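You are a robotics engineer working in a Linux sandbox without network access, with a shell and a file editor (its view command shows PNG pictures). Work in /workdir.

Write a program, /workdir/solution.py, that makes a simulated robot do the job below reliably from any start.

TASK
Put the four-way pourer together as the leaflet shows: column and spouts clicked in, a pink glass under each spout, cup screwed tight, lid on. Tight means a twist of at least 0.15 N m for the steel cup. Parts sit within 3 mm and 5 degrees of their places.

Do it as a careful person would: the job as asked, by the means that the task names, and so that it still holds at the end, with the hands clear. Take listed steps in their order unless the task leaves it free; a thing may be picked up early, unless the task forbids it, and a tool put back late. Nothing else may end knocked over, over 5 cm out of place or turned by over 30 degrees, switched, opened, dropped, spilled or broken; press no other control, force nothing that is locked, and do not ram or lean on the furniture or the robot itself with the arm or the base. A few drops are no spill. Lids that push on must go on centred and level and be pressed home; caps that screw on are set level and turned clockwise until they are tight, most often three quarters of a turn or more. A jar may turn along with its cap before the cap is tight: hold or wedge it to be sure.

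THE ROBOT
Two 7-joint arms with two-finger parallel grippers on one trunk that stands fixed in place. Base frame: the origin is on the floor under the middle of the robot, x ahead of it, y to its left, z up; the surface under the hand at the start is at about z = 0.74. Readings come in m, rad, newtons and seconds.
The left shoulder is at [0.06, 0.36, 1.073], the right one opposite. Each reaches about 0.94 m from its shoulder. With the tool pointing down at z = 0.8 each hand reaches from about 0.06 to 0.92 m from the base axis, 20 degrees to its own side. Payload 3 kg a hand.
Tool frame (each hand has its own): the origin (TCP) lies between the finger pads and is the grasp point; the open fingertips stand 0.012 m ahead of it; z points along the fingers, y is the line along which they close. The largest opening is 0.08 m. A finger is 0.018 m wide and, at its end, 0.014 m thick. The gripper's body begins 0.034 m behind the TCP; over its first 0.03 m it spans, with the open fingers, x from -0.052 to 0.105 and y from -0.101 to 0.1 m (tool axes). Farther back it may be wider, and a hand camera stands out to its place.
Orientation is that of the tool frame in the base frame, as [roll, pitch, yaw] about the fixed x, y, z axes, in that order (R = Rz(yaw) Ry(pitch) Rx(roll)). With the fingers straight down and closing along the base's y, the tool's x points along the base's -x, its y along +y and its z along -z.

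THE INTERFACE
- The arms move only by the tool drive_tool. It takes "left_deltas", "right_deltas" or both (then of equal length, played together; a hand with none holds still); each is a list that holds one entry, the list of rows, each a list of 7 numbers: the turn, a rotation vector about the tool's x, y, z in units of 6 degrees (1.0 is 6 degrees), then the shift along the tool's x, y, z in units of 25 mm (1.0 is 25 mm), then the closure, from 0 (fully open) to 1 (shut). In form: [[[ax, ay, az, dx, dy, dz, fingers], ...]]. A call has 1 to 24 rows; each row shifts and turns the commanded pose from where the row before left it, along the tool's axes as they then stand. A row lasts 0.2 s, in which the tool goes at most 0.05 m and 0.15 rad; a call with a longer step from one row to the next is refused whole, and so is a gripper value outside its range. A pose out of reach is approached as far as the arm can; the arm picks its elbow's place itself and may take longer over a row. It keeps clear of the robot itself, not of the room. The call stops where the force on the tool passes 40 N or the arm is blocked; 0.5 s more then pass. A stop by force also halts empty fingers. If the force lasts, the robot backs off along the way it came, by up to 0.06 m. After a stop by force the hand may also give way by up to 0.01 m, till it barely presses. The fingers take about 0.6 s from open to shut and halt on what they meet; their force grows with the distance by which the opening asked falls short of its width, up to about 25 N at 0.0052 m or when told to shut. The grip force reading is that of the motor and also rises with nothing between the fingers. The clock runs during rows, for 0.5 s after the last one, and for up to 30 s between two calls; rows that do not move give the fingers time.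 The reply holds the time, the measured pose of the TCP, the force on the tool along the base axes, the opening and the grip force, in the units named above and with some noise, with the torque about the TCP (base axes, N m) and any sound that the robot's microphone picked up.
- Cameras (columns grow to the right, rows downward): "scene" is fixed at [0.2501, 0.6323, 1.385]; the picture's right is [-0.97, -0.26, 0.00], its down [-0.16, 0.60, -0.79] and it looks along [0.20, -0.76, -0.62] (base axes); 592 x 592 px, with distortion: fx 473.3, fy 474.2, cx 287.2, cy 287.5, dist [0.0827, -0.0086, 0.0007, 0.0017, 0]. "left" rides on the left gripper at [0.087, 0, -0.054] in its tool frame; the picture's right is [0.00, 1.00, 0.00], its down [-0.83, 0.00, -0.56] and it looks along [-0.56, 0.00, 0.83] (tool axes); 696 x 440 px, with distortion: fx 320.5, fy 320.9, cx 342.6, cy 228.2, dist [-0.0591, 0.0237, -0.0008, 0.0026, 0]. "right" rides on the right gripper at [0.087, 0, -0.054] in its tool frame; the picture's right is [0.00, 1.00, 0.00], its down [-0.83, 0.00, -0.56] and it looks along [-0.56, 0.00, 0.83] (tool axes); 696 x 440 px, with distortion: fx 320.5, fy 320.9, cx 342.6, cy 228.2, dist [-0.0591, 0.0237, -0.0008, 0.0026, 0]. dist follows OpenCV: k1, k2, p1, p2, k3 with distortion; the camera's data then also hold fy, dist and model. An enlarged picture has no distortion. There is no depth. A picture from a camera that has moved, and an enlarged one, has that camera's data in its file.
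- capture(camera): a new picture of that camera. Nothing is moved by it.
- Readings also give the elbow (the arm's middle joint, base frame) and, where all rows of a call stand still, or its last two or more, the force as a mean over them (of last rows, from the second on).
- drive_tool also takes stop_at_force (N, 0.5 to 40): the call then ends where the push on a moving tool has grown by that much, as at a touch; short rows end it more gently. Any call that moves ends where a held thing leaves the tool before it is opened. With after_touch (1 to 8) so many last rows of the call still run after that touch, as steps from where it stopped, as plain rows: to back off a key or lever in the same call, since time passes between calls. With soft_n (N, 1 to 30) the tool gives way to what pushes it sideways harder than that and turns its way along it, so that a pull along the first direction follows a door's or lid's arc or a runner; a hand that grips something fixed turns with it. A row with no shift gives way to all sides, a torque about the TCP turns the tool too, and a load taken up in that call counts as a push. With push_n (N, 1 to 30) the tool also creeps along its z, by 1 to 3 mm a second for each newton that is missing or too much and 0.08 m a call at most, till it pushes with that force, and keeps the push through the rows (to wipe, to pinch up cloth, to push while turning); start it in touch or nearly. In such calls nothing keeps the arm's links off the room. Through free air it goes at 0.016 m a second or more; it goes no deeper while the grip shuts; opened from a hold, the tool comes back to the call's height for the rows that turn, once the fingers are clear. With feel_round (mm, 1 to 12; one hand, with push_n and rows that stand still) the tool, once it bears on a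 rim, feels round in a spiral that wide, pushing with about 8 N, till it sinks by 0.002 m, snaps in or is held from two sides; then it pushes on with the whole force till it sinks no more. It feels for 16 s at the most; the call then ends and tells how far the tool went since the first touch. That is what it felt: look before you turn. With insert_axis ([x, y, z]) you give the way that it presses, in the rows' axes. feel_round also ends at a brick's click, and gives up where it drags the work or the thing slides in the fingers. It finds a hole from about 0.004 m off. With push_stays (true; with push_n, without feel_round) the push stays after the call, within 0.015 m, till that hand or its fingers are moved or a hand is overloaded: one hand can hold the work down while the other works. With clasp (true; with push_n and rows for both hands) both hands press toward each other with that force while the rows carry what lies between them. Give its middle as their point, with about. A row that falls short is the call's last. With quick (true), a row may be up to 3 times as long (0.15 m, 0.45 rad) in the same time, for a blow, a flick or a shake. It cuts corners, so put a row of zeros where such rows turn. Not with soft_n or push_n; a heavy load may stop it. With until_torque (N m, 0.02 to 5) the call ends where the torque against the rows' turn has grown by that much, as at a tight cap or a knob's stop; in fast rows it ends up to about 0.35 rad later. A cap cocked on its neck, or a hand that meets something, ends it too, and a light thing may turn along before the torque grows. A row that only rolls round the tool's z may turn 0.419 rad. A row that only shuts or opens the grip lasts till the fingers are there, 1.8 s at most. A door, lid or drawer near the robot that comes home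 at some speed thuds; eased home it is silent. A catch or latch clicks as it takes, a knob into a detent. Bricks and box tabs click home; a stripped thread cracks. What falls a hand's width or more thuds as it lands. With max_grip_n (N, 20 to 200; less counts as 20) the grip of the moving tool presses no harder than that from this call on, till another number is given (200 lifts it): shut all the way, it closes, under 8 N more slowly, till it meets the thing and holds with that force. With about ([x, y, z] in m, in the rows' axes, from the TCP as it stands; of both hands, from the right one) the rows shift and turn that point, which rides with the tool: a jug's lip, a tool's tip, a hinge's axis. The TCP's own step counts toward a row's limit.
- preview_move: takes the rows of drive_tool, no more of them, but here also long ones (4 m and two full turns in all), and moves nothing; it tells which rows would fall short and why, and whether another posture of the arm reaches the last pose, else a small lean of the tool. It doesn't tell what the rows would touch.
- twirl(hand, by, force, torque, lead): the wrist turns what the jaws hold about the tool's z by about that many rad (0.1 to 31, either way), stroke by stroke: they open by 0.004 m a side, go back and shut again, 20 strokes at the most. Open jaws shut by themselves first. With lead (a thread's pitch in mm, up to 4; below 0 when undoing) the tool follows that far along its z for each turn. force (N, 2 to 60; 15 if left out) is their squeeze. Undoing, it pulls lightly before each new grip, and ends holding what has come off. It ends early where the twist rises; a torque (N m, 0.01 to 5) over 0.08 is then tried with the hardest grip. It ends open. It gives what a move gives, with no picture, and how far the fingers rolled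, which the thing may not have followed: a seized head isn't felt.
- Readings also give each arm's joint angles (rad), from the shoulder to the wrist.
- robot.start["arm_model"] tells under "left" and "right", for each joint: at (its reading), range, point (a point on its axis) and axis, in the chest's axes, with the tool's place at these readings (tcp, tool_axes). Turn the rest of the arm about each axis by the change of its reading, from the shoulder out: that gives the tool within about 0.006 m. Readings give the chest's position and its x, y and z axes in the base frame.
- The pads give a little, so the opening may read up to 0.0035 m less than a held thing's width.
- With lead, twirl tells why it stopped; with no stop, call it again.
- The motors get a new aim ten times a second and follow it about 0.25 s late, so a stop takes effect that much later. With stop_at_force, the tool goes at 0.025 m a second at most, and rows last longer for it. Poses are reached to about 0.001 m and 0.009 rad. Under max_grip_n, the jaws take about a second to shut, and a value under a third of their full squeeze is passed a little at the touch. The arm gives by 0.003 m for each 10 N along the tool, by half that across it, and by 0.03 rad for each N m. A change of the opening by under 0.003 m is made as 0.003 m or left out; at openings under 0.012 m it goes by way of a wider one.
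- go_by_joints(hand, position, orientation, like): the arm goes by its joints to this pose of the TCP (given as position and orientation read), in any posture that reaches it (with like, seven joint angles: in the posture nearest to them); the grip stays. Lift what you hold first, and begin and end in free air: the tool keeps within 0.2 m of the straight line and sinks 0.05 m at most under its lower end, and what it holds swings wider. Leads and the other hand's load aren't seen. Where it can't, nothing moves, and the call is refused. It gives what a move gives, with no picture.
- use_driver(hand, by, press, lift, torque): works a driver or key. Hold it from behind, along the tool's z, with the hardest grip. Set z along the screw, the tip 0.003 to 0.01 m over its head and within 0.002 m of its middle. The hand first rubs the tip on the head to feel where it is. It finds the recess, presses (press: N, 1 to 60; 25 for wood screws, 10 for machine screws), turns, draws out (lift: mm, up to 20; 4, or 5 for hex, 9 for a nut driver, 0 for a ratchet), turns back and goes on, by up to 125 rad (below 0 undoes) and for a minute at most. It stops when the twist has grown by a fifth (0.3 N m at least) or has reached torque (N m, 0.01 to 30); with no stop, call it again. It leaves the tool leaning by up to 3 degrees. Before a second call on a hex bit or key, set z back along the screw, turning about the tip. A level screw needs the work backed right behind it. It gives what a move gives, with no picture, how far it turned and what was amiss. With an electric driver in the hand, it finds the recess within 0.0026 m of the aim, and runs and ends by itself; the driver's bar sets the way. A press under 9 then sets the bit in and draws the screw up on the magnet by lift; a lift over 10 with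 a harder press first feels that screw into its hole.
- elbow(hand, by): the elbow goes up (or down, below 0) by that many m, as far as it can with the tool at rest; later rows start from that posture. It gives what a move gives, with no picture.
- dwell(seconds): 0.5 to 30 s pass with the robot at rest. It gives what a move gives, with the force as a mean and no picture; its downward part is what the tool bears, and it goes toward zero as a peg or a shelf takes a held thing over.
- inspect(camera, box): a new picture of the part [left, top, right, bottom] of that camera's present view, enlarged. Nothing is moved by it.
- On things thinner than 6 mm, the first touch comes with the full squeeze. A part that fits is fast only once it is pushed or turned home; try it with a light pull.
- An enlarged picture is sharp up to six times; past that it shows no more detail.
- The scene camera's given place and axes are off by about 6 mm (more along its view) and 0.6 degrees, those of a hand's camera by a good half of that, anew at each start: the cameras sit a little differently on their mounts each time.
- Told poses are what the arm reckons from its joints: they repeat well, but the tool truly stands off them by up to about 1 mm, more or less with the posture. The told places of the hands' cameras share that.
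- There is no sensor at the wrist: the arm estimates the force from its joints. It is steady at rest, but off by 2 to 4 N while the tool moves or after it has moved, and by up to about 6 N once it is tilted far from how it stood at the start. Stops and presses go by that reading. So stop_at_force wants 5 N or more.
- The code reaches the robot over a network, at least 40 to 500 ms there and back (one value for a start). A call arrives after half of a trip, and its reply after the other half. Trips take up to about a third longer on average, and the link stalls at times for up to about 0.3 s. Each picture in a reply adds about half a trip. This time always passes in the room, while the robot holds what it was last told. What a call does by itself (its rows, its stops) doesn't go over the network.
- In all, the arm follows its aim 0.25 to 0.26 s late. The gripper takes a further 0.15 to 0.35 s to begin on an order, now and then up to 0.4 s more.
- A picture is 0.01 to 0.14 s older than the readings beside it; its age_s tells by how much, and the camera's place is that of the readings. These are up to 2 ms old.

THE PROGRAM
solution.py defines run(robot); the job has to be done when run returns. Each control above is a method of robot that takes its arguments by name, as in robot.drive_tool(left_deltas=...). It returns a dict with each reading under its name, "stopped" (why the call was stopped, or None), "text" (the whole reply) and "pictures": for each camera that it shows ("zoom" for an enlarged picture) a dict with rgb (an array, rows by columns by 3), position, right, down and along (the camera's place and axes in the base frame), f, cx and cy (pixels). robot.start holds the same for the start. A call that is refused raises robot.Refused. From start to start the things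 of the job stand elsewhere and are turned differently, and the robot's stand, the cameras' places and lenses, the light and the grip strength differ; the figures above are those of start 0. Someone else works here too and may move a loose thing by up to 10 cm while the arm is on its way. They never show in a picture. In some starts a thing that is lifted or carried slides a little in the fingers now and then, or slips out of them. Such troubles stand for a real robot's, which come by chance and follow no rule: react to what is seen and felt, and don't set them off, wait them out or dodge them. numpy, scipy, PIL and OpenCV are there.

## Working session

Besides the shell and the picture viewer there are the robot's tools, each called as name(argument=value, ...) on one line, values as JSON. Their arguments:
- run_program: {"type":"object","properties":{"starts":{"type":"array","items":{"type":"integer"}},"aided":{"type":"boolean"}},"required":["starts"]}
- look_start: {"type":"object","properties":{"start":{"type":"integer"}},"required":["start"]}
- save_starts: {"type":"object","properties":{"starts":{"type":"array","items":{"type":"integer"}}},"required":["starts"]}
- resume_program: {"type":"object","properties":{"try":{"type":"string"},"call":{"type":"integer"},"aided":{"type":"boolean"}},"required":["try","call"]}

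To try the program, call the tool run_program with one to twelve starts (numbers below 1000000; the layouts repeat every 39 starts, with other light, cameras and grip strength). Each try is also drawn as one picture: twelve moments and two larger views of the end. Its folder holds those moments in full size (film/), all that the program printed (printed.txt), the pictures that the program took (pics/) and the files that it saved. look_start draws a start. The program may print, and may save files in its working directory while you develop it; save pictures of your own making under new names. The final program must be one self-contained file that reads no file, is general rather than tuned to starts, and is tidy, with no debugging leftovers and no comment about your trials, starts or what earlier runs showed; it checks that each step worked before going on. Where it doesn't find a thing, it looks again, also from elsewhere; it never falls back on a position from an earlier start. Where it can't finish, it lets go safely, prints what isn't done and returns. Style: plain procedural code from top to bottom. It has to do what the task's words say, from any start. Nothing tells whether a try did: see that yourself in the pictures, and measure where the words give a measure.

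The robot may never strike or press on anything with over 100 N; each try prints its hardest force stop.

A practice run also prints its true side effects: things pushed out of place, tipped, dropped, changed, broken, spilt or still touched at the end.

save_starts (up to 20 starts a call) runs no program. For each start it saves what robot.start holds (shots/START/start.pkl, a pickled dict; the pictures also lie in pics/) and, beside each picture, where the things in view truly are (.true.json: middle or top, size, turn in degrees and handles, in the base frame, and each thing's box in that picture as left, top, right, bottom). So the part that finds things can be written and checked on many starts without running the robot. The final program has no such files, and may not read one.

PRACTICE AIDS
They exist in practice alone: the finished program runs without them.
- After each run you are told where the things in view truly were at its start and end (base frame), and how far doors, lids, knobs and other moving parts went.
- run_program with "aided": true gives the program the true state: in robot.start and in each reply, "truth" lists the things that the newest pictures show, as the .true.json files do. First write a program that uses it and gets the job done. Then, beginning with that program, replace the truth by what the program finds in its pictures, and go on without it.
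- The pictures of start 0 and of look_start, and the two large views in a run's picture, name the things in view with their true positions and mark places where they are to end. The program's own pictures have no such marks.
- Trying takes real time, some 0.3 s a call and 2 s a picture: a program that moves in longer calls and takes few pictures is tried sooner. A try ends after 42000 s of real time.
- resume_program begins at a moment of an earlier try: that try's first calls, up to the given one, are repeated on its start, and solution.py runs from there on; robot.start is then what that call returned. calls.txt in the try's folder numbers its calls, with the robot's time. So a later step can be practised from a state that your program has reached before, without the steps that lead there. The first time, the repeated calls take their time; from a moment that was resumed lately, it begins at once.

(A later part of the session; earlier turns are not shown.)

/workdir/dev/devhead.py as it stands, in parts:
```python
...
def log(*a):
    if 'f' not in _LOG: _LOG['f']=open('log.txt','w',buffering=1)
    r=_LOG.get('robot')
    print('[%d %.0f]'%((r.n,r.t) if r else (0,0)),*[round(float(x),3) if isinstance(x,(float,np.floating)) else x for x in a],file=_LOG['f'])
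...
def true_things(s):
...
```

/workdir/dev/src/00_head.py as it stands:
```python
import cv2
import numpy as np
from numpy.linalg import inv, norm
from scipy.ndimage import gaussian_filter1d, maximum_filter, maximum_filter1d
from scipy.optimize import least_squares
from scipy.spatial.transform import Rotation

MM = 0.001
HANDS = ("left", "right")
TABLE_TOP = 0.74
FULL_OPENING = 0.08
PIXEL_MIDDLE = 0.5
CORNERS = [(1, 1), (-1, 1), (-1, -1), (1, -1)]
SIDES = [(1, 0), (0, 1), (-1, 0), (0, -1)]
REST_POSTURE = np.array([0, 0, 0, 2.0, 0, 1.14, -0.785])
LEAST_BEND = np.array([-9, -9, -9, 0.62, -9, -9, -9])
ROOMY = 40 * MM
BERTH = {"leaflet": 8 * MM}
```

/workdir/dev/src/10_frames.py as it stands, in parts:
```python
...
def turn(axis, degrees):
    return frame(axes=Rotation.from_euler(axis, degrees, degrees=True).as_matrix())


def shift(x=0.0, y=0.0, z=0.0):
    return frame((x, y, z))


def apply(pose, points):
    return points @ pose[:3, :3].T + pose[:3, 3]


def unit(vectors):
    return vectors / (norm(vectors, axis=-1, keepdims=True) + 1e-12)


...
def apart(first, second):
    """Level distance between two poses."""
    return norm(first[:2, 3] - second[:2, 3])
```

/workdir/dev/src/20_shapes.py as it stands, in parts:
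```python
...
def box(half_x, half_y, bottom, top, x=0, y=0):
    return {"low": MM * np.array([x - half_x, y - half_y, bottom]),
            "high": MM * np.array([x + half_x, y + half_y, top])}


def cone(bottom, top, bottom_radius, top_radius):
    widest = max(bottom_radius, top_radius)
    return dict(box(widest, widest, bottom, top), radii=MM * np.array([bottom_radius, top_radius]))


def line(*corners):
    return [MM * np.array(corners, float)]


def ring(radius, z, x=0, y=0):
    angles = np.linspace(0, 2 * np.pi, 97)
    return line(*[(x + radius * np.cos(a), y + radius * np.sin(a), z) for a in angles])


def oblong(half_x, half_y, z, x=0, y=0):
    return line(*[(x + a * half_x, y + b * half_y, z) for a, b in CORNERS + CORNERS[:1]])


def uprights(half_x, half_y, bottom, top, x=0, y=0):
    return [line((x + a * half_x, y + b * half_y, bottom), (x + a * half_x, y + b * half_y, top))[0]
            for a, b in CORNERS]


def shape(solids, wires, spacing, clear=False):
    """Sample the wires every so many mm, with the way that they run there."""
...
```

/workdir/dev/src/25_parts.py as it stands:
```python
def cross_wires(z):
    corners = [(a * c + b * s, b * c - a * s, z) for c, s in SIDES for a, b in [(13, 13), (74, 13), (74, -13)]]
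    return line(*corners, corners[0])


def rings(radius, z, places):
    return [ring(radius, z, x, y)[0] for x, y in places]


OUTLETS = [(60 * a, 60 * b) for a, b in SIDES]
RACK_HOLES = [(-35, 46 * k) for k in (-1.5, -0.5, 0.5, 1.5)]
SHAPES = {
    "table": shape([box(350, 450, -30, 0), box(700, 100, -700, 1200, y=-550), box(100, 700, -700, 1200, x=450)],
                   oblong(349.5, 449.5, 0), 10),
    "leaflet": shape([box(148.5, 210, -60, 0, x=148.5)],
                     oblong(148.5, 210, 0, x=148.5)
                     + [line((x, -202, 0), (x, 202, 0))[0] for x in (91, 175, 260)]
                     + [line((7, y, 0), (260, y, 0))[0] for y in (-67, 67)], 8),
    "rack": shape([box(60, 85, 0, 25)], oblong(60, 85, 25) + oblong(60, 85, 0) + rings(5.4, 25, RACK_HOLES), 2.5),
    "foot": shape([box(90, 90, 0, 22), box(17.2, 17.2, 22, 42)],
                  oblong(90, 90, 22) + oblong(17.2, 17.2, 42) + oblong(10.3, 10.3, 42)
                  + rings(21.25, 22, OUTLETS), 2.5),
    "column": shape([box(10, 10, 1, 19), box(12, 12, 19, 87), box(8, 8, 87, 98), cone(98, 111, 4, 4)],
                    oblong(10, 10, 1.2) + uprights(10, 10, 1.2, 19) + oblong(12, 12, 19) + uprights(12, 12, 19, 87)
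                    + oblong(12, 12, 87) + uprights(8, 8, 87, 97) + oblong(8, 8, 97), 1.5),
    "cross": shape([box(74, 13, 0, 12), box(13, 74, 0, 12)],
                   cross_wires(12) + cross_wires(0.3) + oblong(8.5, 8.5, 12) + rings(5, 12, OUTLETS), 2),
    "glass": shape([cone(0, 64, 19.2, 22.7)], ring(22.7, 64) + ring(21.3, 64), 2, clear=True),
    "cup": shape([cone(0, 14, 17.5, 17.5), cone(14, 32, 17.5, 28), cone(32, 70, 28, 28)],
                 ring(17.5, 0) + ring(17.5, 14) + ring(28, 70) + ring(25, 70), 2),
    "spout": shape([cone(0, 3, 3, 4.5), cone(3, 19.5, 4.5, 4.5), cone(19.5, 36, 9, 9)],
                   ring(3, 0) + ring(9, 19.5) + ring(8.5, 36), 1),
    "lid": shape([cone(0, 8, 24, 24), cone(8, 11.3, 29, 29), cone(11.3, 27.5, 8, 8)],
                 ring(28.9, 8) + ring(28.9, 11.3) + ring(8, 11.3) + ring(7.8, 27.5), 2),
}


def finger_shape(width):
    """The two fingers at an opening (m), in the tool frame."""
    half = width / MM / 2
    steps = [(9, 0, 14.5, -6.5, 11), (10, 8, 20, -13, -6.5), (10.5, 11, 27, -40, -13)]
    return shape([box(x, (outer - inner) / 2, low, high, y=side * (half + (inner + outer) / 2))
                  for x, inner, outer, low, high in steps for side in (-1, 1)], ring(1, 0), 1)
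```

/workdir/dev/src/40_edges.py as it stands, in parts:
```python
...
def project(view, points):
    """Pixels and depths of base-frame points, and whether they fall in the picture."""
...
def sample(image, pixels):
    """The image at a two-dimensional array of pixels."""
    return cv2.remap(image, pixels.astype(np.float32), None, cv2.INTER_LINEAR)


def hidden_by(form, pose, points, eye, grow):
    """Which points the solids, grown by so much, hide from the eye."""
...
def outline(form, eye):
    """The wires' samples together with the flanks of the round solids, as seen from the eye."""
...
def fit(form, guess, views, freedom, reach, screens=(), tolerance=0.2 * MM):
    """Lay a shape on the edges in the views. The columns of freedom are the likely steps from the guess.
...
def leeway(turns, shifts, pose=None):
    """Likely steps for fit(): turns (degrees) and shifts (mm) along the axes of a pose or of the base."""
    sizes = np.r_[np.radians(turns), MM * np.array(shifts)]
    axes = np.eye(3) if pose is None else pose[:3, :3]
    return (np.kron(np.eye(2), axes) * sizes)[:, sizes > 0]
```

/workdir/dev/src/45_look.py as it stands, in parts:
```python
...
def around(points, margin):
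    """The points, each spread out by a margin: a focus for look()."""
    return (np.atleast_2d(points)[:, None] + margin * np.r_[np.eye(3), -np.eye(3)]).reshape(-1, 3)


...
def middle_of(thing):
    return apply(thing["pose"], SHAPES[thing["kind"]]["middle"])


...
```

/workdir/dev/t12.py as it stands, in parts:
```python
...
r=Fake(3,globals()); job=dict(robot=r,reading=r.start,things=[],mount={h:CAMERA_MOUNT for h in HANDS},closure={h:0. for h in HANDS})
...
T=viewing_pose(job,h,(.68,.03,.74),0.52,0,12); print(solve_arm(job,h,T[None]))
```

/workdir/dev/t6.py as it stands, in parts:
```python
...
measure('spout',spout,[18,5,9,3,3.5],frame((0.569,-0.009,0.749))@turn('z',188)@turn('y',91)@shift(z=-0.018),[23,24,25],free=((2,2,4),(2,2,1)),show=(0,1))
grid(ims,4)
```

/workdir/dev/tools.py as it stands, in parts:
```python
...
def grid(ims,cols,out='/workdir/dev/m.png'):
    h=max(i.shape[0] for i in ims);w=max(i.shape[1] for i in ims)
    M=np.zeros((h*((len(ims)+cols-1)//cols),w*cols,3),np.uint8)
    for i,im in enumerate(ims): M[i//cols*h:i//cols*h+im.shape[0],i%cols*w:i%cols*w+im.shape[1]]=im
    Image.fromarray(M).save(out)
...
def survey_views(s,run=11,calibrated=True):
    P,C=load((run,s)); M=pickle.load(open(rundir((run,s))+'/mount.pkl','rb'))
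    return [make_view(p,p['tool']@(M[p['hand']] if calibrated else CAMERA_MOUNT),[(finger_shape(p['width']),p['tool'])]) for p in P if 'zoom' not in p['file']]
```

```bash
cd /workdir/dev; python3 - <<'EOF'
s=open('src/25_parts.py').read()
a=s.index('SHAPES = {'); b=s.index('def finger_shape')
s=s[:a]+'''SHAPES = {
    "table": shape([box(350, 450, -30, 0), box(700, 100, -700, 1200, y=-558), box(100, 700, -700, 1200, x=458)],
                   oblong(349.5, 449.5, 0), 10),
    "leaflet": shape([box(148.5, 210, -60, 0, x=148.5)],
                     oblong(148.5, 210, 0, x=148.5) + oblong(43.2, 202, 0, x=138.7) + oblong(131, 67, 0, x=138.7)
                     + oblong(34, 34, 0, x=45.5, y=-134), 8),
    "rack": shape([box(60, 85, 0, 25)], oblong(60, 85, 25) + oblong(60, 85, 0) + rings(5.4, 25, RACK_HOLES), 2.5),
    "foot": shape([box(90, 90, 0, 22), box(17, 17, 22, 42)],
                  oblong(90, 90, 22) + oblong(17, 17, 42) + oblong(10.45, 10.45, 42) + rings(21.25, 22, OUTLETS), 2.5),
    "column": shape([box(10, 10, 0, 20), box(12, 12, 20, 88), box(8, 8, 88, 98), cone(98, 111, 3.8, 3.8)],
                    oblong(10, 10, 1.5) + uprights(10, 10, 1.5, 20) + oblong(12, 12, 20) + uprights(12, 12, 20, 88)
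                    + oblong(12, 12, 88) + uprights(8, 8, 88, 97.8) + oblong(8, 8, 97.8), 1.5),
    "cross": shape([box(74, 13, 0, 12), box(13, 74, 0, 12)],
                   cross_wires(12) + cross_wires(0.3) + oblong(8.5, 8.5, 12) + rings(5, 12, OUTLETS), 2),
    "glass": shape([cone(0, 64, 19.2, 22.7)], ring(22.7, 64) + ring(21.3, 64), 2, clear=True),
    "cup": shape([cone(0, 14, 18, 18), cone(14, 32, 18, 28), cone(32, 70, 28, 28)],
                 ring(18, 0) + ring(18, 14) + ring(27.95, 70) + ring(24.9, 70), 2),
    "spout": shape([cone(0, 3, 3, 4.5), cone(3, 19, 4.5, 4.5), cone(19, 34.5, 8.9, 8.9), cone(34.5, 36, 8.9, 7.4)],
                   ring(3, 0) + ring(8.9, 19) + ring(8.9, 34.5) + ring(7.4, 36), 1),
    "lid": shape([cone(0, 8, 24, 24), cone(8, 11.3, 29, 29), cone(11.3, 27.5, 8, 8)],
                 ring(28.9, 8) + ring(28.9, 11.3) + ring(8, 11.3) + ring(7.8, 27.5), 2),
}


'''+s[b:]
open('src/25_parts.py','w').write(s)
EOF
cat > src/50_find.py <<'EOF'
# ---------------------------------------------------------------- finding things

def resting(kind, tilt):
    """How a thing lies at a tilt on a level top, with its middle over the origin."""
    pose = turn("y", tilt)
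    if kind in FURNITURE:
        return pose
    ends = [(side * radius, 0, z) for solid in SHAPES[kind]["solids"] for side in (-1, 1)
            for radius, z in zip(solid.get("radii", solid["high"][[0, 0]]), (solid["low"][2], solid["high"][2]))]
    return shift(-apply(pose, SHAPES[kind]["middle"])[0], 0, -apply(pose, np.array(ends))[:, 2].min()) @ pose


def edge_plan(chart, height):
    """The views' edges laid on a level plane over the chart: their mean normal, as a doubled angle."""
    if height not in chart["plans"]:
        rows, columns = chart["size"]
        x, y = (np.mgrid[:rows:4, :columns:4] + 1.5) * chart["cell"]
        points = np.dstack([x, y, np.full_like(x, height)]) + chart["corner"]
        total, count = np.zeros((rows, columns), np.complex64), np.full((rows, columns), 0.5, np.float32)
        for view in chart["views"]:
            pixels, _, shown = project(view, points)
            for form, pose in view["screens"] + chart["screens"]:
                shown[shown] = ~hidden_by(form, pose, points[shown], view["camera"][:3, 3], 2 * MM)
            ahead = unit(project(view, points + [MM, 0, 0])[0] - pixels)
            fine = cv2.resize(np.dstack([pixels, ahead, shown]).astype(np.float32), (columns, rows))
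            tensor, seen = sample(view["tensor"], fine[..., :2]), fine[..., 4] > 0.9
            total += seen * (tensor[..., 1] - 1j * tensor[..., 2]) * (fine[..., 2] + 1j * fine[..., 3]) ** 2 \
                / (tensor[..., 0] + 2 * view["faint"])
            count += seen
        chart["plans"][height] = [cv2.GaussianBlur(part / count, (0, 0), 0.6) for part in (total.real, total.imag)]
    return chart["plans"][height]


def make_chart(views, low, high, cell, screens=()):
    """A grid over a stretch of the table's plane, on which the edges of the views are gathered."""
    size = 4 * np.ceil((np.array(high[:2]) - low[:2]) / cell / 4).astype(int)
    return {"views": views, "corner": np.array(low), "size": size, "cell": cell, "screens": list(screens), "plans": {}}


def likely_poses(chart, kind, rest, headings, count):
    """The poses, turned and shifted from a rest pose, at which a shape's edges agree best with the chart."""
    form, eye = SHAPES[kind], np.array([0, 0, 3.0])
    points, ways = outline(form, apply(inv(rest), eye))
    points, ways = apply(rest, points), ways @ rest[:3, :3].T
    keep = np.flatnonzero((np.abs(ways[:, 2]) < 0.9) & ~hidden_by(form, rest, points, eye, -0.2 * MM))
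    keep = keep[::len(keep) // 90 + 1]
    spots, normals = (points[keep, :2] @ [1, 1j]) / chart["cell"], -(unit(ways[keep, :2]) @ [1, 1j]) ** 2
    levels = np.round(points[keep, 2] / (3 * chart["cell"])) * 3 * chart["cell"]
    margin, (rows, columns) = int(np.abs(spots).max()) + 2, chart["size"]
    plans = {level: [np.pad(part, margin) for part in edge_plan(chart, level)] for level in set(levels)}
    scores = np.zeros((len(headings), rows, columns), np.float32)
    for score, spin in zip(scores, np.exp(1j * np.radians(headings))):
        for spot, normal, level in zip(np.round(spots * spin) + margin * (1 + 1j), normals * spin ** 2, levels):
            window = np.s_[int(spot.real):int(spot.real) + rows, int(spot.imag):int(spot.imag) + columns]
            for part, weight in zip(plans[level], (normal.real, normal.imag)):
                cv2.scaleAdd(part[window], weight / len(keep), score, score)
    peaks = np.argwhere((scores == maximum_filter(scores, (3, 7, 7), mode="wrap")) & (scores > 0.05))
    peaks = peaks[np.argsort(-scores[tuple(peaks.T)])[:count]]
    chart["last"] = scores[tuple(peaks.T)]
    return [shift(*chart["corner"] + chart["cell"] * np.array([i, j, 0])) @ turn("z", headings[h]) @ rest
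            for h, i, j in peaks]


EOF
echo 'FURNITURE = ("table", "leaflet", "rack")' > /tmp/x; sed -i '/^BERTH/r /tmp/x' src/00_head.py
cat > t16.py <<'EOF'
exec(open('tools.py').read()); exec(open('devhead.py').read())
for s in (0,1,2,4,5,7,8,11,14,15,16,38):
    vs=survey_views(s,calibrated=False)[:4]; T={t['kind']:t['pose'] for t in true_things(s)}; t0=time.time()
    ch=make_chart(vs,(0.1,-0.75,.74),(1.3,0.5),4*MM); o=''
    for k,tilt,H in(('table',0,np.arange(-3,3.1,1)),('leaflet',-60,np.arange(-24,24.1,1.5)),('rack',0,np.arange(-6,6.1,3)),('foot',0,np.arange(0,90,3))):
        c=likely_poses(ch,k,resting(k,tilt),H,4); o+=' |'+k
        for p,sc in zip(c,ch['last']):
            q,sh=fit(SHAPES[k],p,vs,leeway((0,0,1.5),(4,4,0)),15*MM,tolerance=3*MM)
            o+=' %d/%d(%d)'%(sc*100,sh*100,apart(q,T[k])*1000)
    print(s,o,'%.1f'%(time.time()-t0))
EOF
python3 t16.py
```

```text
0  |table 29/50(5) 23/44(29) 21/46(219) 20/38(75) |leaflet 25/69(24) 16/39(145) 16/43(46) 14/34(44) |rack 32/55(5) 23/40(462) 21/38(441) 18/54(478) |foot 37/58(5) 16/30(252) 15/26(70) 15/32(263) 1.6
1  |table 31/75(1) 20/49(63) 20/41(216) 20/41(133) |leaflet 19/72(50) 13/54(80) 12/26(461) 12/51(112) |rack 39/67(1) 27/37(401) 26/36(425) 26/40(431) |foot 36/59(2) 16/32(347) 15/32(347) 14/25(68) 1.6
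2  |table 29/59(1) 24/51(48) 22/52(26) 19/35(63) |leaflet 24/62(1) 15/42(31) 15/40(139) 13/42(142) |rack 33/62(2) 25/39(276) 24/31(311) 20/32(422) |foot 42/62(3) 20/31(70) 16/32(363) 15/28(414) 1.6
4  |table 28/44(10) 18/32(89) 17/27(52) 17/31(223) |leaflet 15/51(10) 12/35(42) 11/22(584) 11/34(42) |rack 21/52(4) 21/47(15) 19/33(466) 18/28(542) |foot 27/50(11) 11/29(383) 11/20(57) 11/19(39) 1.6
5  |table 38/70(2) 27/46(13) 23/46(22) 21/45(39) |leaflet 26/75(5) 17/50(132) 17/49(31) 14/29(466) |rack 44/79(3) 27/46(306) 25/38(305) 23/43(16) |foot 42/77(3) 16/28(69) 16/32(316) 16/25(63) 1.6
7  |table 30/73(3) 20/42(97) 20/45(242) 19/44(156) |leaflet 20/72(4) 15/55(35) 15/50(135) 12/24(457) |rack 34/66(1) 27/43(482) 27/34(386) 27/38(455) |foot 43/74(0) 16/34(297) 14/29(291) 14/27(119) 1.6
8  |table 35/64(2) 19/33(61) 18/33(126) 18/32(171) |leaflet 22/68(4) 14/44(32) 13/39(144) 13/45(30) |rack 29/65(2) 26/33(330) 24/43(302) 19/43(22) |foot 33/60(1) 16/44(336) 15/44(336) 13/24(74) 1.7
11  |table 28/53(1) 16/30(123) 16/30(120) 16/33(93) |leaflet 20/67(5) 13/41(133) 12/43(32) 12/43(39) |rack 35/71(3) 21/41(19) 19/34(61) 17/34(44) |foot 34/61(4) 15/31(276) 12/22(68) 12/22(60) 1.7
14  |table 29/48(9) 29/51(6) 20/46(230) 19/42(40) |leaflet 21/50(3) 20/49(5) 14/32(29) 12/33(147) |rack 27/47(7) 22/35(560) 20/33(620) 18/25(266) |foot 32/50(6) 15/33(254) 14/29(368) 14/25(62) 1.6
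15  |table 27/55(3) 19/43(50) 18/37(107) 17/35(58) |leaflet 20/59(3) 20/59(3) 13/36(38) 12/38(34) |rack 33/63(1) 25/40(327) 25/30(357) 22/30(499) |foot 42/66(4) 17/31(68) 16/24(352) 15/25(360) 1.7
16  |table 30/54(5) 21/44(44) 20/34(61) 20/42(20) |leaflet 28/76(98) 15/47(233) 15/48(232) 14/47(167) |rack 43/72(3) 28/32(304) 26/37(501) 26/41(272) |foot 40/65(1) 16/26(300) 16/32(281) 16/26(310) 1.7
38  |table 35/49(4) 23/40(41) 23/40(19) 20/30(240) |leaflet 26/60(9) 14/43(37) 14/43(140) 14/31(170) |rack 37/60(8) 25/35(250) 24/33(131) 23/27(300) |foot 50/73(4) 17/29(74) 16/24(66) 16/26(285) 1.7
```

```bash
cd /workdir/dev; cat > t17.py <<'EOF'
exec(open('tools.py').read()); exec(open('devhead.py').read())
def colour(views,pts):
    o=[]
    for v in views:
        px,_,sh=project(v,pts)
        for f,p in v['screens']: sh&=~hidden_by(f,p,pts,v['camera'][:3,3],2*MM)
        if sh.mean()>.6: o.append(np.median(np.log(sample(v['rgb'],px[sh][None])[0]+4.),axis=0))
        else: o.append([np.nan]*3)
    return np.array(o)
for s in (0,1,2,4,5,7,8,11,14,15,16,38):
    vs=survey_views(s); TT=true_things(s); T={t['kind']:t['pose'] for t in TT}; t0=time.time()
    ch=make_chart(vs[:4],(0.1,-0.75,.74),(1.3,0.5),4*MM); L=likely_poses(ch,'leaflet',resting('leaflet',-60),np.arange(-24,24.1,1.5),1)[0]
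    scr=[(SHAPES['leaflet'],L),(SHAPES['rack'],T['rack']),(SHAPES['foot'],T['foot']),(SHAPES['column'],T['column'])]; vs=vs[4:]
    ch=make_chart(vs,T['table'][:3,3]-[.37,.47,-.0007],T['table'][:3,3]+[.37,.47,0],2*MM,scr); print(s)
    for k,tilt,H,n,N in(('cross',0,np.arange(0,90,2.5),3,1),('lid',0,[0],4,1),('glass',0,[0],22,16),('cup',73,np.arange(0,360,8),6,1),('spout',91,np.arange(0,360,12),30,4)):
        c=likely_poses(ch,k,resting(k,tilt),H,n); o=[]
        for p,sc in zip(c,ch['last']):
            q,sh=fit(SHAPES[k],p,vs,leeway((0,0,5),(2,2,0)),5*MM,scr,tolerance=.7*MM)
            e=min(norm(apply(q,SHAPES[k]['middle'])-middle_of(t)) for t in TT if t['kind']==k)
            o.append('%d/%d%s'%(sc*100,sh*100,'*%.0f'%(e*1000) if e<.02 else ''))
        print('  ',k,' '.join(x for i,x in enumerate(o) if '*' in x or N-1<=i<N+3))
    print('%.1f'%(time.time()-t0))
EOF
python3 t17.py
```

```text
0
   cross 56/68*1 25/25 23/27
   lid 67/60*1 38/36 35/36 35/41
   glass 69/68*2 65/62*1 63/66*1 54/57*1 22/20 21/22 20/14 20/17
   cup 29/23 29/42 29/21 28/21
   spout 29/51*1 26/42*1 23/49*1 23/24 22/21 22/25 21/29*13 20/30*13 20/23*14 19/20*15
4.7
1
   cross 60/61*1 24/24 24/23
   lid 53/80*1 33/32 32/35 31/36
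   glass 69/62*1 62/69*1 60/61*1 56/66*1 44/25 32/33 27/23 23/27
   cup 40/57*0 30/32 29/20*15 27/27
   spout 29/51*1 24/54*1 23/19 22/26 21/18 21/34 20/22*15 20/29*14 19/16*19 18/24*14
4.3
2
   cross 49/57*1 25/21 19/20
   lid 66/46*1 36/32 35/35 34/36
   glass 66/64*1 62/56*1 61/62*1 61/63*2 51/55 23/10 22/12 21/8
   cup 28/20 28/23 27/49*0 26/26 26/15*17
   spout 25/49*1 24/45*2 22/35 21/49*2 21/19 20/18*14 19/26*14 19/27*14 18/31*13
4.0
4
   cross 47/37*2 23/16 23/17
   lid 60/70*3 37/38 34/40 34/37
   glass 70/60*2 67/63*2 65/54*2 49/51*2 24/14 22/25 21/22 21/22
   cup 30/47*2 26/19 26/8 25/20
   spout 23/27*3 23/39*2 20/18 19/30 19/38 18/29*1 18/16*14 18/19*14 17/20*5
4.5
5
   cross 58/55*1 29/22 26/20
   lid 68/62*2 38/37 35/36 33/37
   glass 67/67*1 64/61*2 61/62*2 60/62*1 24/21 22/11 21/26 21/11
   cup 38/50*1 29/22 29/24 29/18
   spout 27/51*1 25/23 24/21 24/51*2 24/41*1 21/24*14 20/23*16 20/25*13
4.5
7
   cross 53/54*2 24/20 23/23
   lid 59/58*1 35/40 33/35 29/38
   glass 62/48*2 57/79*1 57/63*1 51/65*1 27/14 26/17 25/23 24/23
   cup 36/48*1 28/25 26/32 26/27
   spout 27/48*1 23/52*2 23/16 23/45*1 22/22 22/18 21/19*14 20/42*1 20/26*15 19/27*14 18/29*13
4.3
8
   cross 50/65*1 22/27 20/26
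   lid 58/52*1 32/33 32/35 31/35
   glass 67/60*1 64/62*1 54/58*1 52/55*1 27/13 25/13 24/11 22/19
   cup 28/19 27/20 27/21 26/14
   spout 27/44*1 25/46*1 23/47*1 23/24 23/40*2 21/20 19/25*13 18/20*15
4.2
11
   cross 54/64*1 25/24 24/24
   lid 54/70*1 32/33 30/37 30/34
   glass 65/64*1 63/65*1 62/66*1 55/63*1 27/61 26/12 20/11 19/28
   cup 29/28 29/23 29/58*1 29/25
   spout 35/51*1 29/50*2 25/40*2 24/44*1 23/19 23/22*15 23/24 22/22*15 20/30*14 20/24*15 20/28*14 19/28*13 18/22*13
4.2
14
   cross 53/55*1 25/24 24/24
   lid 68/62*1 35/35 33/36 32/37
   glass 60/72*1 53/56*1 51/69*1 49/61*1 28/11 21/16 21/16 21/19 21/19*18
   cup 30/45*2 28/19 28/20 28/10
   spout 23/23 22/36*1 22/31 22/27 21/23*14 21/46*1 21/40*1 19/16*13 19/28*15
4.4
15
   cross 46/61*1 22/29 18/22
   lid 67/60*1 34/33 33/35 31/34
   glass 70/59*1 56/54*2 55/52*2 55/50*1 40/46 20/10 20/17 20/21
   cup 37/54*1 33/28 31/29 31/25
   spout 30/51*1 25/49*1 23/27*15 22/21 22/32*14 22/28 22/27*13 22/46*1 21/30*15 19/21*14
4.2
16
   cross 59/80*1 29/28 26/30
   lid 63/62*1 34/35 34/37 33/39
   glass 67/67*1 65/66*1 63/61*1 62/64*1 47/57 28/22 22/19 21/12
   cup 32/57*1 27/21 27/17 27/18
   spout 30/58*1 29/56*1 27/55*1 25/30 24/30 24/36 23/36 22/22*14 21/54*1 20/18*19 20/32*5 19/22*13
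4.3
38
   cross 56/57*1 27/23 23/22
   lid 65/50*1 35/36 34/32 32/35
   glass 65/63*1 63/59*1 58/54*1 57/65*1 50/49 23/10 23/10 22/20
   cup 39/52*1 29/27 29/28 29/28
   spout 32/50*2 24/20*18 24/30 23/24 22/18 22/22 20/42*2 19/29*14 19/26*8 18/30*4 18/29*13 18/31*14
4.3
```

```bash
cd /workdir/dev; python3 - <<'EOF'
s=open('src/50_find.py').read()
a=s.index('def edge_plan'); b=s.index('def likely_poses')
s=s[:a]+'''def unexplained(view, screens):
    """What a view shows beside the screens: edge normals as doubled angles, dark spots, and where that holds."""
    free = np.ones(view["rgb"].shape[:2], np.float32)
    for form, pose in view["screens"] + screens:
        for solid in form["solids"]:
            pixels = np.clip(project(view, apply(pose, hull_of(solid, 2.5 * MM)))[0], -9000, 9000)
            cv2.fillConvexPoly(free, cv2.convexHull(np.rint(pixels).astype(np.int32)), 0)
    light = np.log(cv2.GaussianBlur(view["rgb"].max(axis=2).astype(np.float32), (0, 0), 1.5) + 8)
    dark = np.minimum(cv2.morphologyEx(light, cv2.MORPH_BLACKHAT, np.ones((31, 31))) / 0.7, 1)
    normals = view["tensor"][..., 1:] / (view["tensor"][..., :1] + 2 * view["faint"])
    return np.dstack([normals, dark, free]) * free[..., None]


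def make_chart(views, low, high, cell, screens):
    """A grid over a stretch of a level top, on which to gather what the views show."""
    size = 4 * np.ceil((np.array(high[:2]) - low[:2]) / cell / 4).astype(int)
    return {"views": views, "layers": [unexplained(view, screens) for view in views],
            "corner": np.array(low), "size": size, "cell": cell, "plans": {}}


def plan_at(chart, height):
    """The views' edge normals and dark spots, laid on a level plane over the chart and averaged."""
    if height not in chart["plans"]:
        rows, columns = chart["size"]
        x, y = (np.mgrid[:rows:4, :columns:4] + 1.5) * chart["cell"]
        points = np.dstack([x, y, np.full_like(x, height)]) + chart["corner"]
        total = np.zeros((4, rows, columns), np.float32)
        for view, layers in zip(chart["views"], chart["layers"]):
            pixels = project(view, points)[0]
            ahead = unit(project(view, points + [MM, 0, 0])[0] - pixels)
            fine = cv2.resize(np.dstack([pixels, ahead]).astype(np.float32), (columns, rows))
            seen = sample(layers, fine[..., :2])
            normals = (seen[..., 0] - 1j * seen[..., 1]) * (fine[..., 2] + 1j * fine[..., 3]) ** 2
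            total += [normals.real, normals.imag, seen[..., 2], seen[..., 3]]
        chart["plans"][height] = [cv2.GaussianBlur(part / (total[3] + 0.3), (0, 0), 0.6) for part in total[:3]]
    return chart["plans"][height]


'''+s[b:].replace('edge_plan','plan_at')
s=s.replace('''                cv2.scaleAdd(part[window], weight / len(keep), score, score)
''','''                cv2.scaleAdd(part[window], weight / len(keep), score, score)
        if kind == "spout":
            head = spin * apply(rest, np.array([0, 0, 27 * MM]))[0] / chart["cell"]
            score += 0.3 * np.roll(cv2.blur(plan_at(chart, max(levels))[2], (7, 7)),
                                   (-round(head.real), -round(head.imag)), (0, 1))
''')
s=s.replace('''    ends = [(side * radius, 0, z) for solid in SHAPES[kind]["solids"] for side in (-1, 1)
            for radius, z in zip(solid.get("radii", solid["high"][[0, 0]]), (solid["low"][2], solid["high"][2]))]
    return shift(-apply(pose, SHAPES[kind]["middle"])[0], 0, -apply(pose, np.array(ends))[:, 2].min()) @ pose
''','''    lowest = min(apply(pose, hull_of(solid))[:, 2].min() for solid in SHAPES[kind]["solids"])
    return shift(-apply(pose, SHAPES[kind]["middle"])[0], 0, -lowest) @ pose
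''')
open('src/50_find.py','w').write(s)
s=open('src/20_shapes.py').read()
s=s.replace('''def line(*corners):''','''def hull_of(solid, grow=0.0):
    """Points round the bottom and the top of a solid, grown by so much."""
    low, high = solid["low"] - grow, solid["high"] + grow
    if "radii" not in solid:
        return np.array(np.meshgrid(*zip(low, high))).reshape(3, -1).T
    return np.array([(radius * np.cos(angle), radius * np.sin(angle), z) for angle in np.arange(16) * np.pi / 8
                     for radius, z in zip(solid["radii"] + grow, (low[2], high[2]))])


def line(*corners):''')
open('src/20_shapes.py','w').write(s)
s=open('t17.py').read()
s=s.replace(",4*MM); L",",4*MM,[]); L").replace("        c=likely_poses(ch,k","        if k in('cup','spout'): ch=make_chart(vs,T['table'][:3,3]-[.37,.47,-.0007],T['table'][:3,3]+[.37,.47,0],2*MM,scr)\n        add=[]\n        c=likely_poses(ch,k")
s=s.replace("            o.append(","            if k!='spout' and (sc>.42 or e<.005): add.append((SHAPES[k],q))\n            o.append(").replace("        print('  ',k,' '.join(x for i,x in enumerate(o) if '*' in x or N-1<=i<N+3))","        scr=scr+add\n        if k in('cup','spout'): print('  ',k,len(scr),' '.join(x for i,x in enumerate(o) if re.search(r'\*\d$',x) or i<N*3+2))").replace("print(s)","print(s,end='')").replace("    print('%.1f'%(time.time()-t0))","")
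open('t17.py','w').write(s)
EOF
time python3 t17.py
```

```text
0   cup 20 28/22 28/17 28/5 28/22 27/21
   spout 20 55/51*1 51/41*15 49/42*1 49/43*1 48/49*1 45/30*13 45/23*14 44/29*13 41/27*13 41/20*15 41/24*11 39/31*18 39/25*14 36/34*19 30/22*6 29/17*1
1   cup 23 40/57*0 30/20*15 27/27 27/27 27/31 27/24*9
   spout 23 54/51*1 48/54*1 46/22*15 44/19*13 43/29*14 43/20*15 42/24*14 41/32*1 40/16*19 40/21*13 40/30*11 39/22*12 39/41*2 36/34*19 27/21*1 25/22*9
2   cup 22 27/21 27/17 26/18 26/9 26/15*17
   spout 22 48/49*1 48/45*2 48/49*2 44/31*13 44/28*14 43/24*13 42/25*14 40/24*11 38/20*13 36/34*2 36/30*18 33/11 33/23*2 33/15 30/22*3 29/18*4
4   cup 21 27/47*2 25/11 25/14 24/8 24/10
   spout 21 45/39*2 42/27*3 41/16*14 41/29*1 40/19*14 39/24*14 39/29*13 38/21*14 37/25*2 37/19*12 36/15*16 36/16 34/18*16 32/20*19 32/13*5 28/18*1
5   cup 21 38/50*1 29/10 28/10 28/17 28/19
   spout 21 52/51*1 50/51*2 49/41*1 47/24*15 46/23*14 45/23*15 43/25*13 42/24*13 40/46*1 39/25*14 37/27*18 37/32*19 36/30 36/23*17 33/27*6 31/14*7 30/11*4 29/9*6 29/21*3 29/24*5 28/17*2
7   cup 22 36/48*1 29/27 28/30 27/28 26/27
   spout 22 52/48*1 49/52*2 48/45*1 46/19*14 46/26*15 45/42*1 44/27*14 43/19*12 43/30*13 43/29*12 42/26*14 42/26*11 38/31*18 36/29*18 31/13*5 30/26*5 28/20*1
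8   cup 20 27/21 27/20 26/13 26/18 25/15
   spout 20 52/44*1 50/46*1 50/46*1 47/40*2 42/20*15 41/27*15 41/25*13 40/22*13 40/25*13 40/22*13 39/29*11 39/19*12 33/26*17 32/16 28/19*8 27/21*1
11   cup 20 30/23 29/20 29/28 29/58*1 29/26
   spout 20 58/51*1 56/50*2 49/40*1 49/40*2 47/24*15 46/30*13 45/28*15 44/28*13 41/23*12 39/16*13 37/21*14 37/18*8 37/34*20 37/28*19 34/21*9
14   cup 20 29/45*2 28/10 27/16 27/15 27/12
   spout 20 49/24*14 49/40*14 48/36*1 46/40*1 46/46*1 46/28*15 44/41*1 44/18*13 43/28*14 43/24*14 42/25*14 40/28*19 40/24*13 35/27*19
15   cup 23 36/54*1 33/28 32/25 32/29 31/26
   spout 23 54/51*1 52/49*1 49/32*14 49/27*13 48/46*1 47/27*13 47/30*15 44/21*14 43/47*1 42/22*12 41/27*14 39/26*14 37/31*18 35/23*17 32/20*2 27/22*2
16   cup 23 31/57*1 27/26 27/25 26/16 26/24
   spout 23 54/56*1 53/58*1 50/55*1 48/54*1 47/22*14 46/18*19 43/22*13 43/19*19 41/25*13 41/26*12 39/25*13 38/24*12 37/20*19 36/37*19 34/28*5 32/15*9
38   cup 23 39/52*1 29/20 29/21 28/19 28/18
   spout 23 56/50*2 45/42*2 42/29*14 42/28*13 41/31*14 40/28*11 40/63*15 39/41*1 39/35*19 38/33*17 36/26 35/26*8 35/34*14 33/15*17 29/16*5<stdin>:70: SyntaxWarning: invalid escape sequence '\*'

real	1m2.969s
user	1m7.902s
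sys	0m1.818s
```

```bash
cd /workdir/dev; cat > t18.py <<'EOF'
exec(open('tools.py').read()); exec(open('devhead.py').read())
ims=[]
for s in (0,2,8,4,14):
    vs=survey_views(s); c=middle_of([t for t in true_things(s) if t['kind']=='cup'][0]); r=[]
    for v in vs[::-1]:
        px,d,sh=project(v,c[None])
        if sh[0]: r.append(cv2.resize(cv2.getRectSubPix((255*(v['rgb']/255)**.7).astype(np.uint8),(130,130),tuple(map(float,px[0]))),(260,260),interpolation=cv2.INTER_CUBIC))
    ims+=(r+[0*r[0]]*7)[:7]
grid(ims,7)
EOF
python3 t18.py
```

```text
(no output)
```

View /workdir/dev/m.png

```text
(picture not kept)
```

```bash
cd /workdir/dev; python3 - <<'EOF'
s=open('src/50_find.py').read()
s=s.replace('''def unexplained(view, screens):
    """What a view shows beside the screens: edge normals as doubled angles, dark spots, and where that holds."""
    free = np.ones(view["rgb"].shape[:2], np.float32)
    for form, pose in view["screens"] + screens:
        for solid in form["solids"]:
            pixels = np.clip(project(view, apply(pose, hull_of(solid, 2.5 * MM)))[0], -9000, 9000)
            cv2.fillConvexPoly(free, cv2.convexHull(np.rint(pixels).astype(np.int32)), 0)
''','''def paint(mask, view, points, value):
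    pixels = np.clip(project(view, points)[0], -9000, 9000)
    cv2.fillConvexPoly(mask, cv2.convexHull(np.rint(pixels).astype(np.int32)), value)


def unexplained(view, screens):
    """What a view shows beside the screens: edge normals as doubled angles, dark spots, and where that holds."""
    free = np.ones(view["rgb"].shape[:2], np.float32)
    for form, pose in view["screens"] + screens:
        if form is SHAPES["table"]:
            for point in apply(pose, form["points"]):
                paint(free, view, around(point, 10 * MM), 0)
        else:
            for solid in form["solids"]:
                paint(free, view, apply(pose, hull_of(solid, 2.5 * MM)), 0)
''')
open('src/50_find.py','w').write(s)
s=open('t17.py').read()
s=s.replace("T['table'][:3,3]+[.37,.47,0],2*MM,scr)\n        add","T['table'][:3,3]+[.35,.45,0],2*MM,scr+[(SHAPES['table'],T['table'])])\n        add").replace("'spout'): ch=make_chart(vs,T['table'][:3,3]-[.37,.47,","'spout'): ch=make_chart(vs,T['table'][:3,3]-[.35,.45,").replace("if k in('cup','spout'): print","if k in('cup',): print")
open('t17.py','w').write(s)
EOF
time python3 t17.py
```

```text
0   cup 20 24/19*18 20/10 20/18 19/10 19/15
1   cup 23 40/57*0 30/20*15 27/24*9 26/18 26/21
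2   cup 23 26/15*17 26/49*0 20/12 19/11 19/13*18
4   cup 21 27/47*2 20/21 19/14*14 18/15*16 18/17
5   cup 22 38/50*1 28/20*17 23/15*15 22/16*3 19/14*12
7   cup 22 36/48*1 19/16 19/14 17/14 16/15*18
8   cup 21 21/48*1 19/11 19/16 19/15 19/17
11   cup 20 29/58*1 14/9 14/20 13/13 13/10
14   cup 20 29/45*2 21/17*18 21/17*19 20/14*18 18/25
15   cup 24 36/54*1 21/8 20/14 20/12 19/9 18/14*2
16   cup 23 31/57*1 22/26 21/28 21/30 19/28
38   cup 23 39/52*1 25/17*15 23/26*17 21/19 20/14
real	1m9.991s
user	1m13.714s
sys	0m2.260s
```

```bash
cd /workdir/dev; python3 - <<'EOF'
s=open('src/50_find.py').read()
s=s.replace('''    light = np.log(cv2.GaussianBlur(view["rgb"].max(axis=2).astype(np.float32), (0, 0), 1.5) + 8)
    dark = np.minimum(cv2.morphologyEx(light, cv2.MORPH_BLACKHAT, np.ones((31, 31))) / 0.7, 1)
''','''    light = np.log(cv2.GaussianBlur(view["rgb"].astype(np.float32), (0, 0), 2) + 8)
    dark = cv2.morphologyEx(light.max(axis=2), cv2.MORPH_BLACKHAT, np.ones((31, 31)))
    bluish = cv2.morphologyEx(light[..., 2] - light[..., :2].mean(axis=2), cv2.MORPH_TOPHAT, np.ones((81, 81)))
    dark = np.minimum(dark / 0.7 + bluish / 0.25, 1)
''')
s=s.replace('''        if kind == "spout":
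            head = spin * apply(rest, np.array([0, 0, 27 * MM]))[0] / chart["cell"]
            score += 0.3 * np.roll(cv2.blur(plan_at(chart, max(levels))[2], (7, 7)),
''','''        if kind in ("spout","cup"):
            z,w={'spout':(27,7),'cup':(42,21)}[kind]
            head = spin * apply(rest, np.array([0, 0, z * MM]))[0] / chart["cell"]
            score += 0.3 * np.roll(cv2.blur(plan_at(chart, sorted(levels)[len(levels)//2])[2], (w, w)),
''')
open('src/50_find.py','w').write(s)
s=open('t17.py').read()
s=s.replace("if k in('cup',): print","if k=='cup': ims.append(np.uint8(np.clip(plan_at(ch,.024)[2],0,1)*255)[...,None].repeat(3,2))\n        if k in('cup',): print").replace("for s in","ims=[]\nfor s in")+"\ngrid(ims,4)\n"
open('t17.py','w').write(s)
EOF
time python3 t17.py
```

```text
0   cup 22 43/19*18 37/17*10 36/53*1 34/25*13 33/12*15
1   cup 28 61/57*0 51/20*15 48/24*9 47/15*14 44/17*19 37/16*3
2   cup 26 48/15*17 48/49*0 42/13*18 37/13*9 36/9 34/12*4
4   cup 21 43/45*2 38/14*14 37/15*16 31/13 30/13*6
5   cup 24 55/50*1 47/20*17 42/14*16 39/16*3 35/14*12
7   cup 22 53/48*1 37/14 35/14*18 32/14*6 32/11
8   cup 21 40/48*1 38/11 38/13*17 38/14*19 34/12*16
11   cup 20 48/58*1 33/17*19 32/11*17 31/15*17 30/12*18
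14   cup 21 50/45*2 43/17*18 41/17*19 36/12*9 34/12*7
15   cup 24 55/54*1 39/12*18 38/16 38/16*17 37/11*19 37/14*2
16   cup 23 51/57*1 38/12 36/16*17 33/11*16 32/15
38   cup 24 57/52*1 42/17*15 41/26*17 39/12 37/14*19
real	1m17.449s
user	1m20.521s
sys	0m1.977s
```

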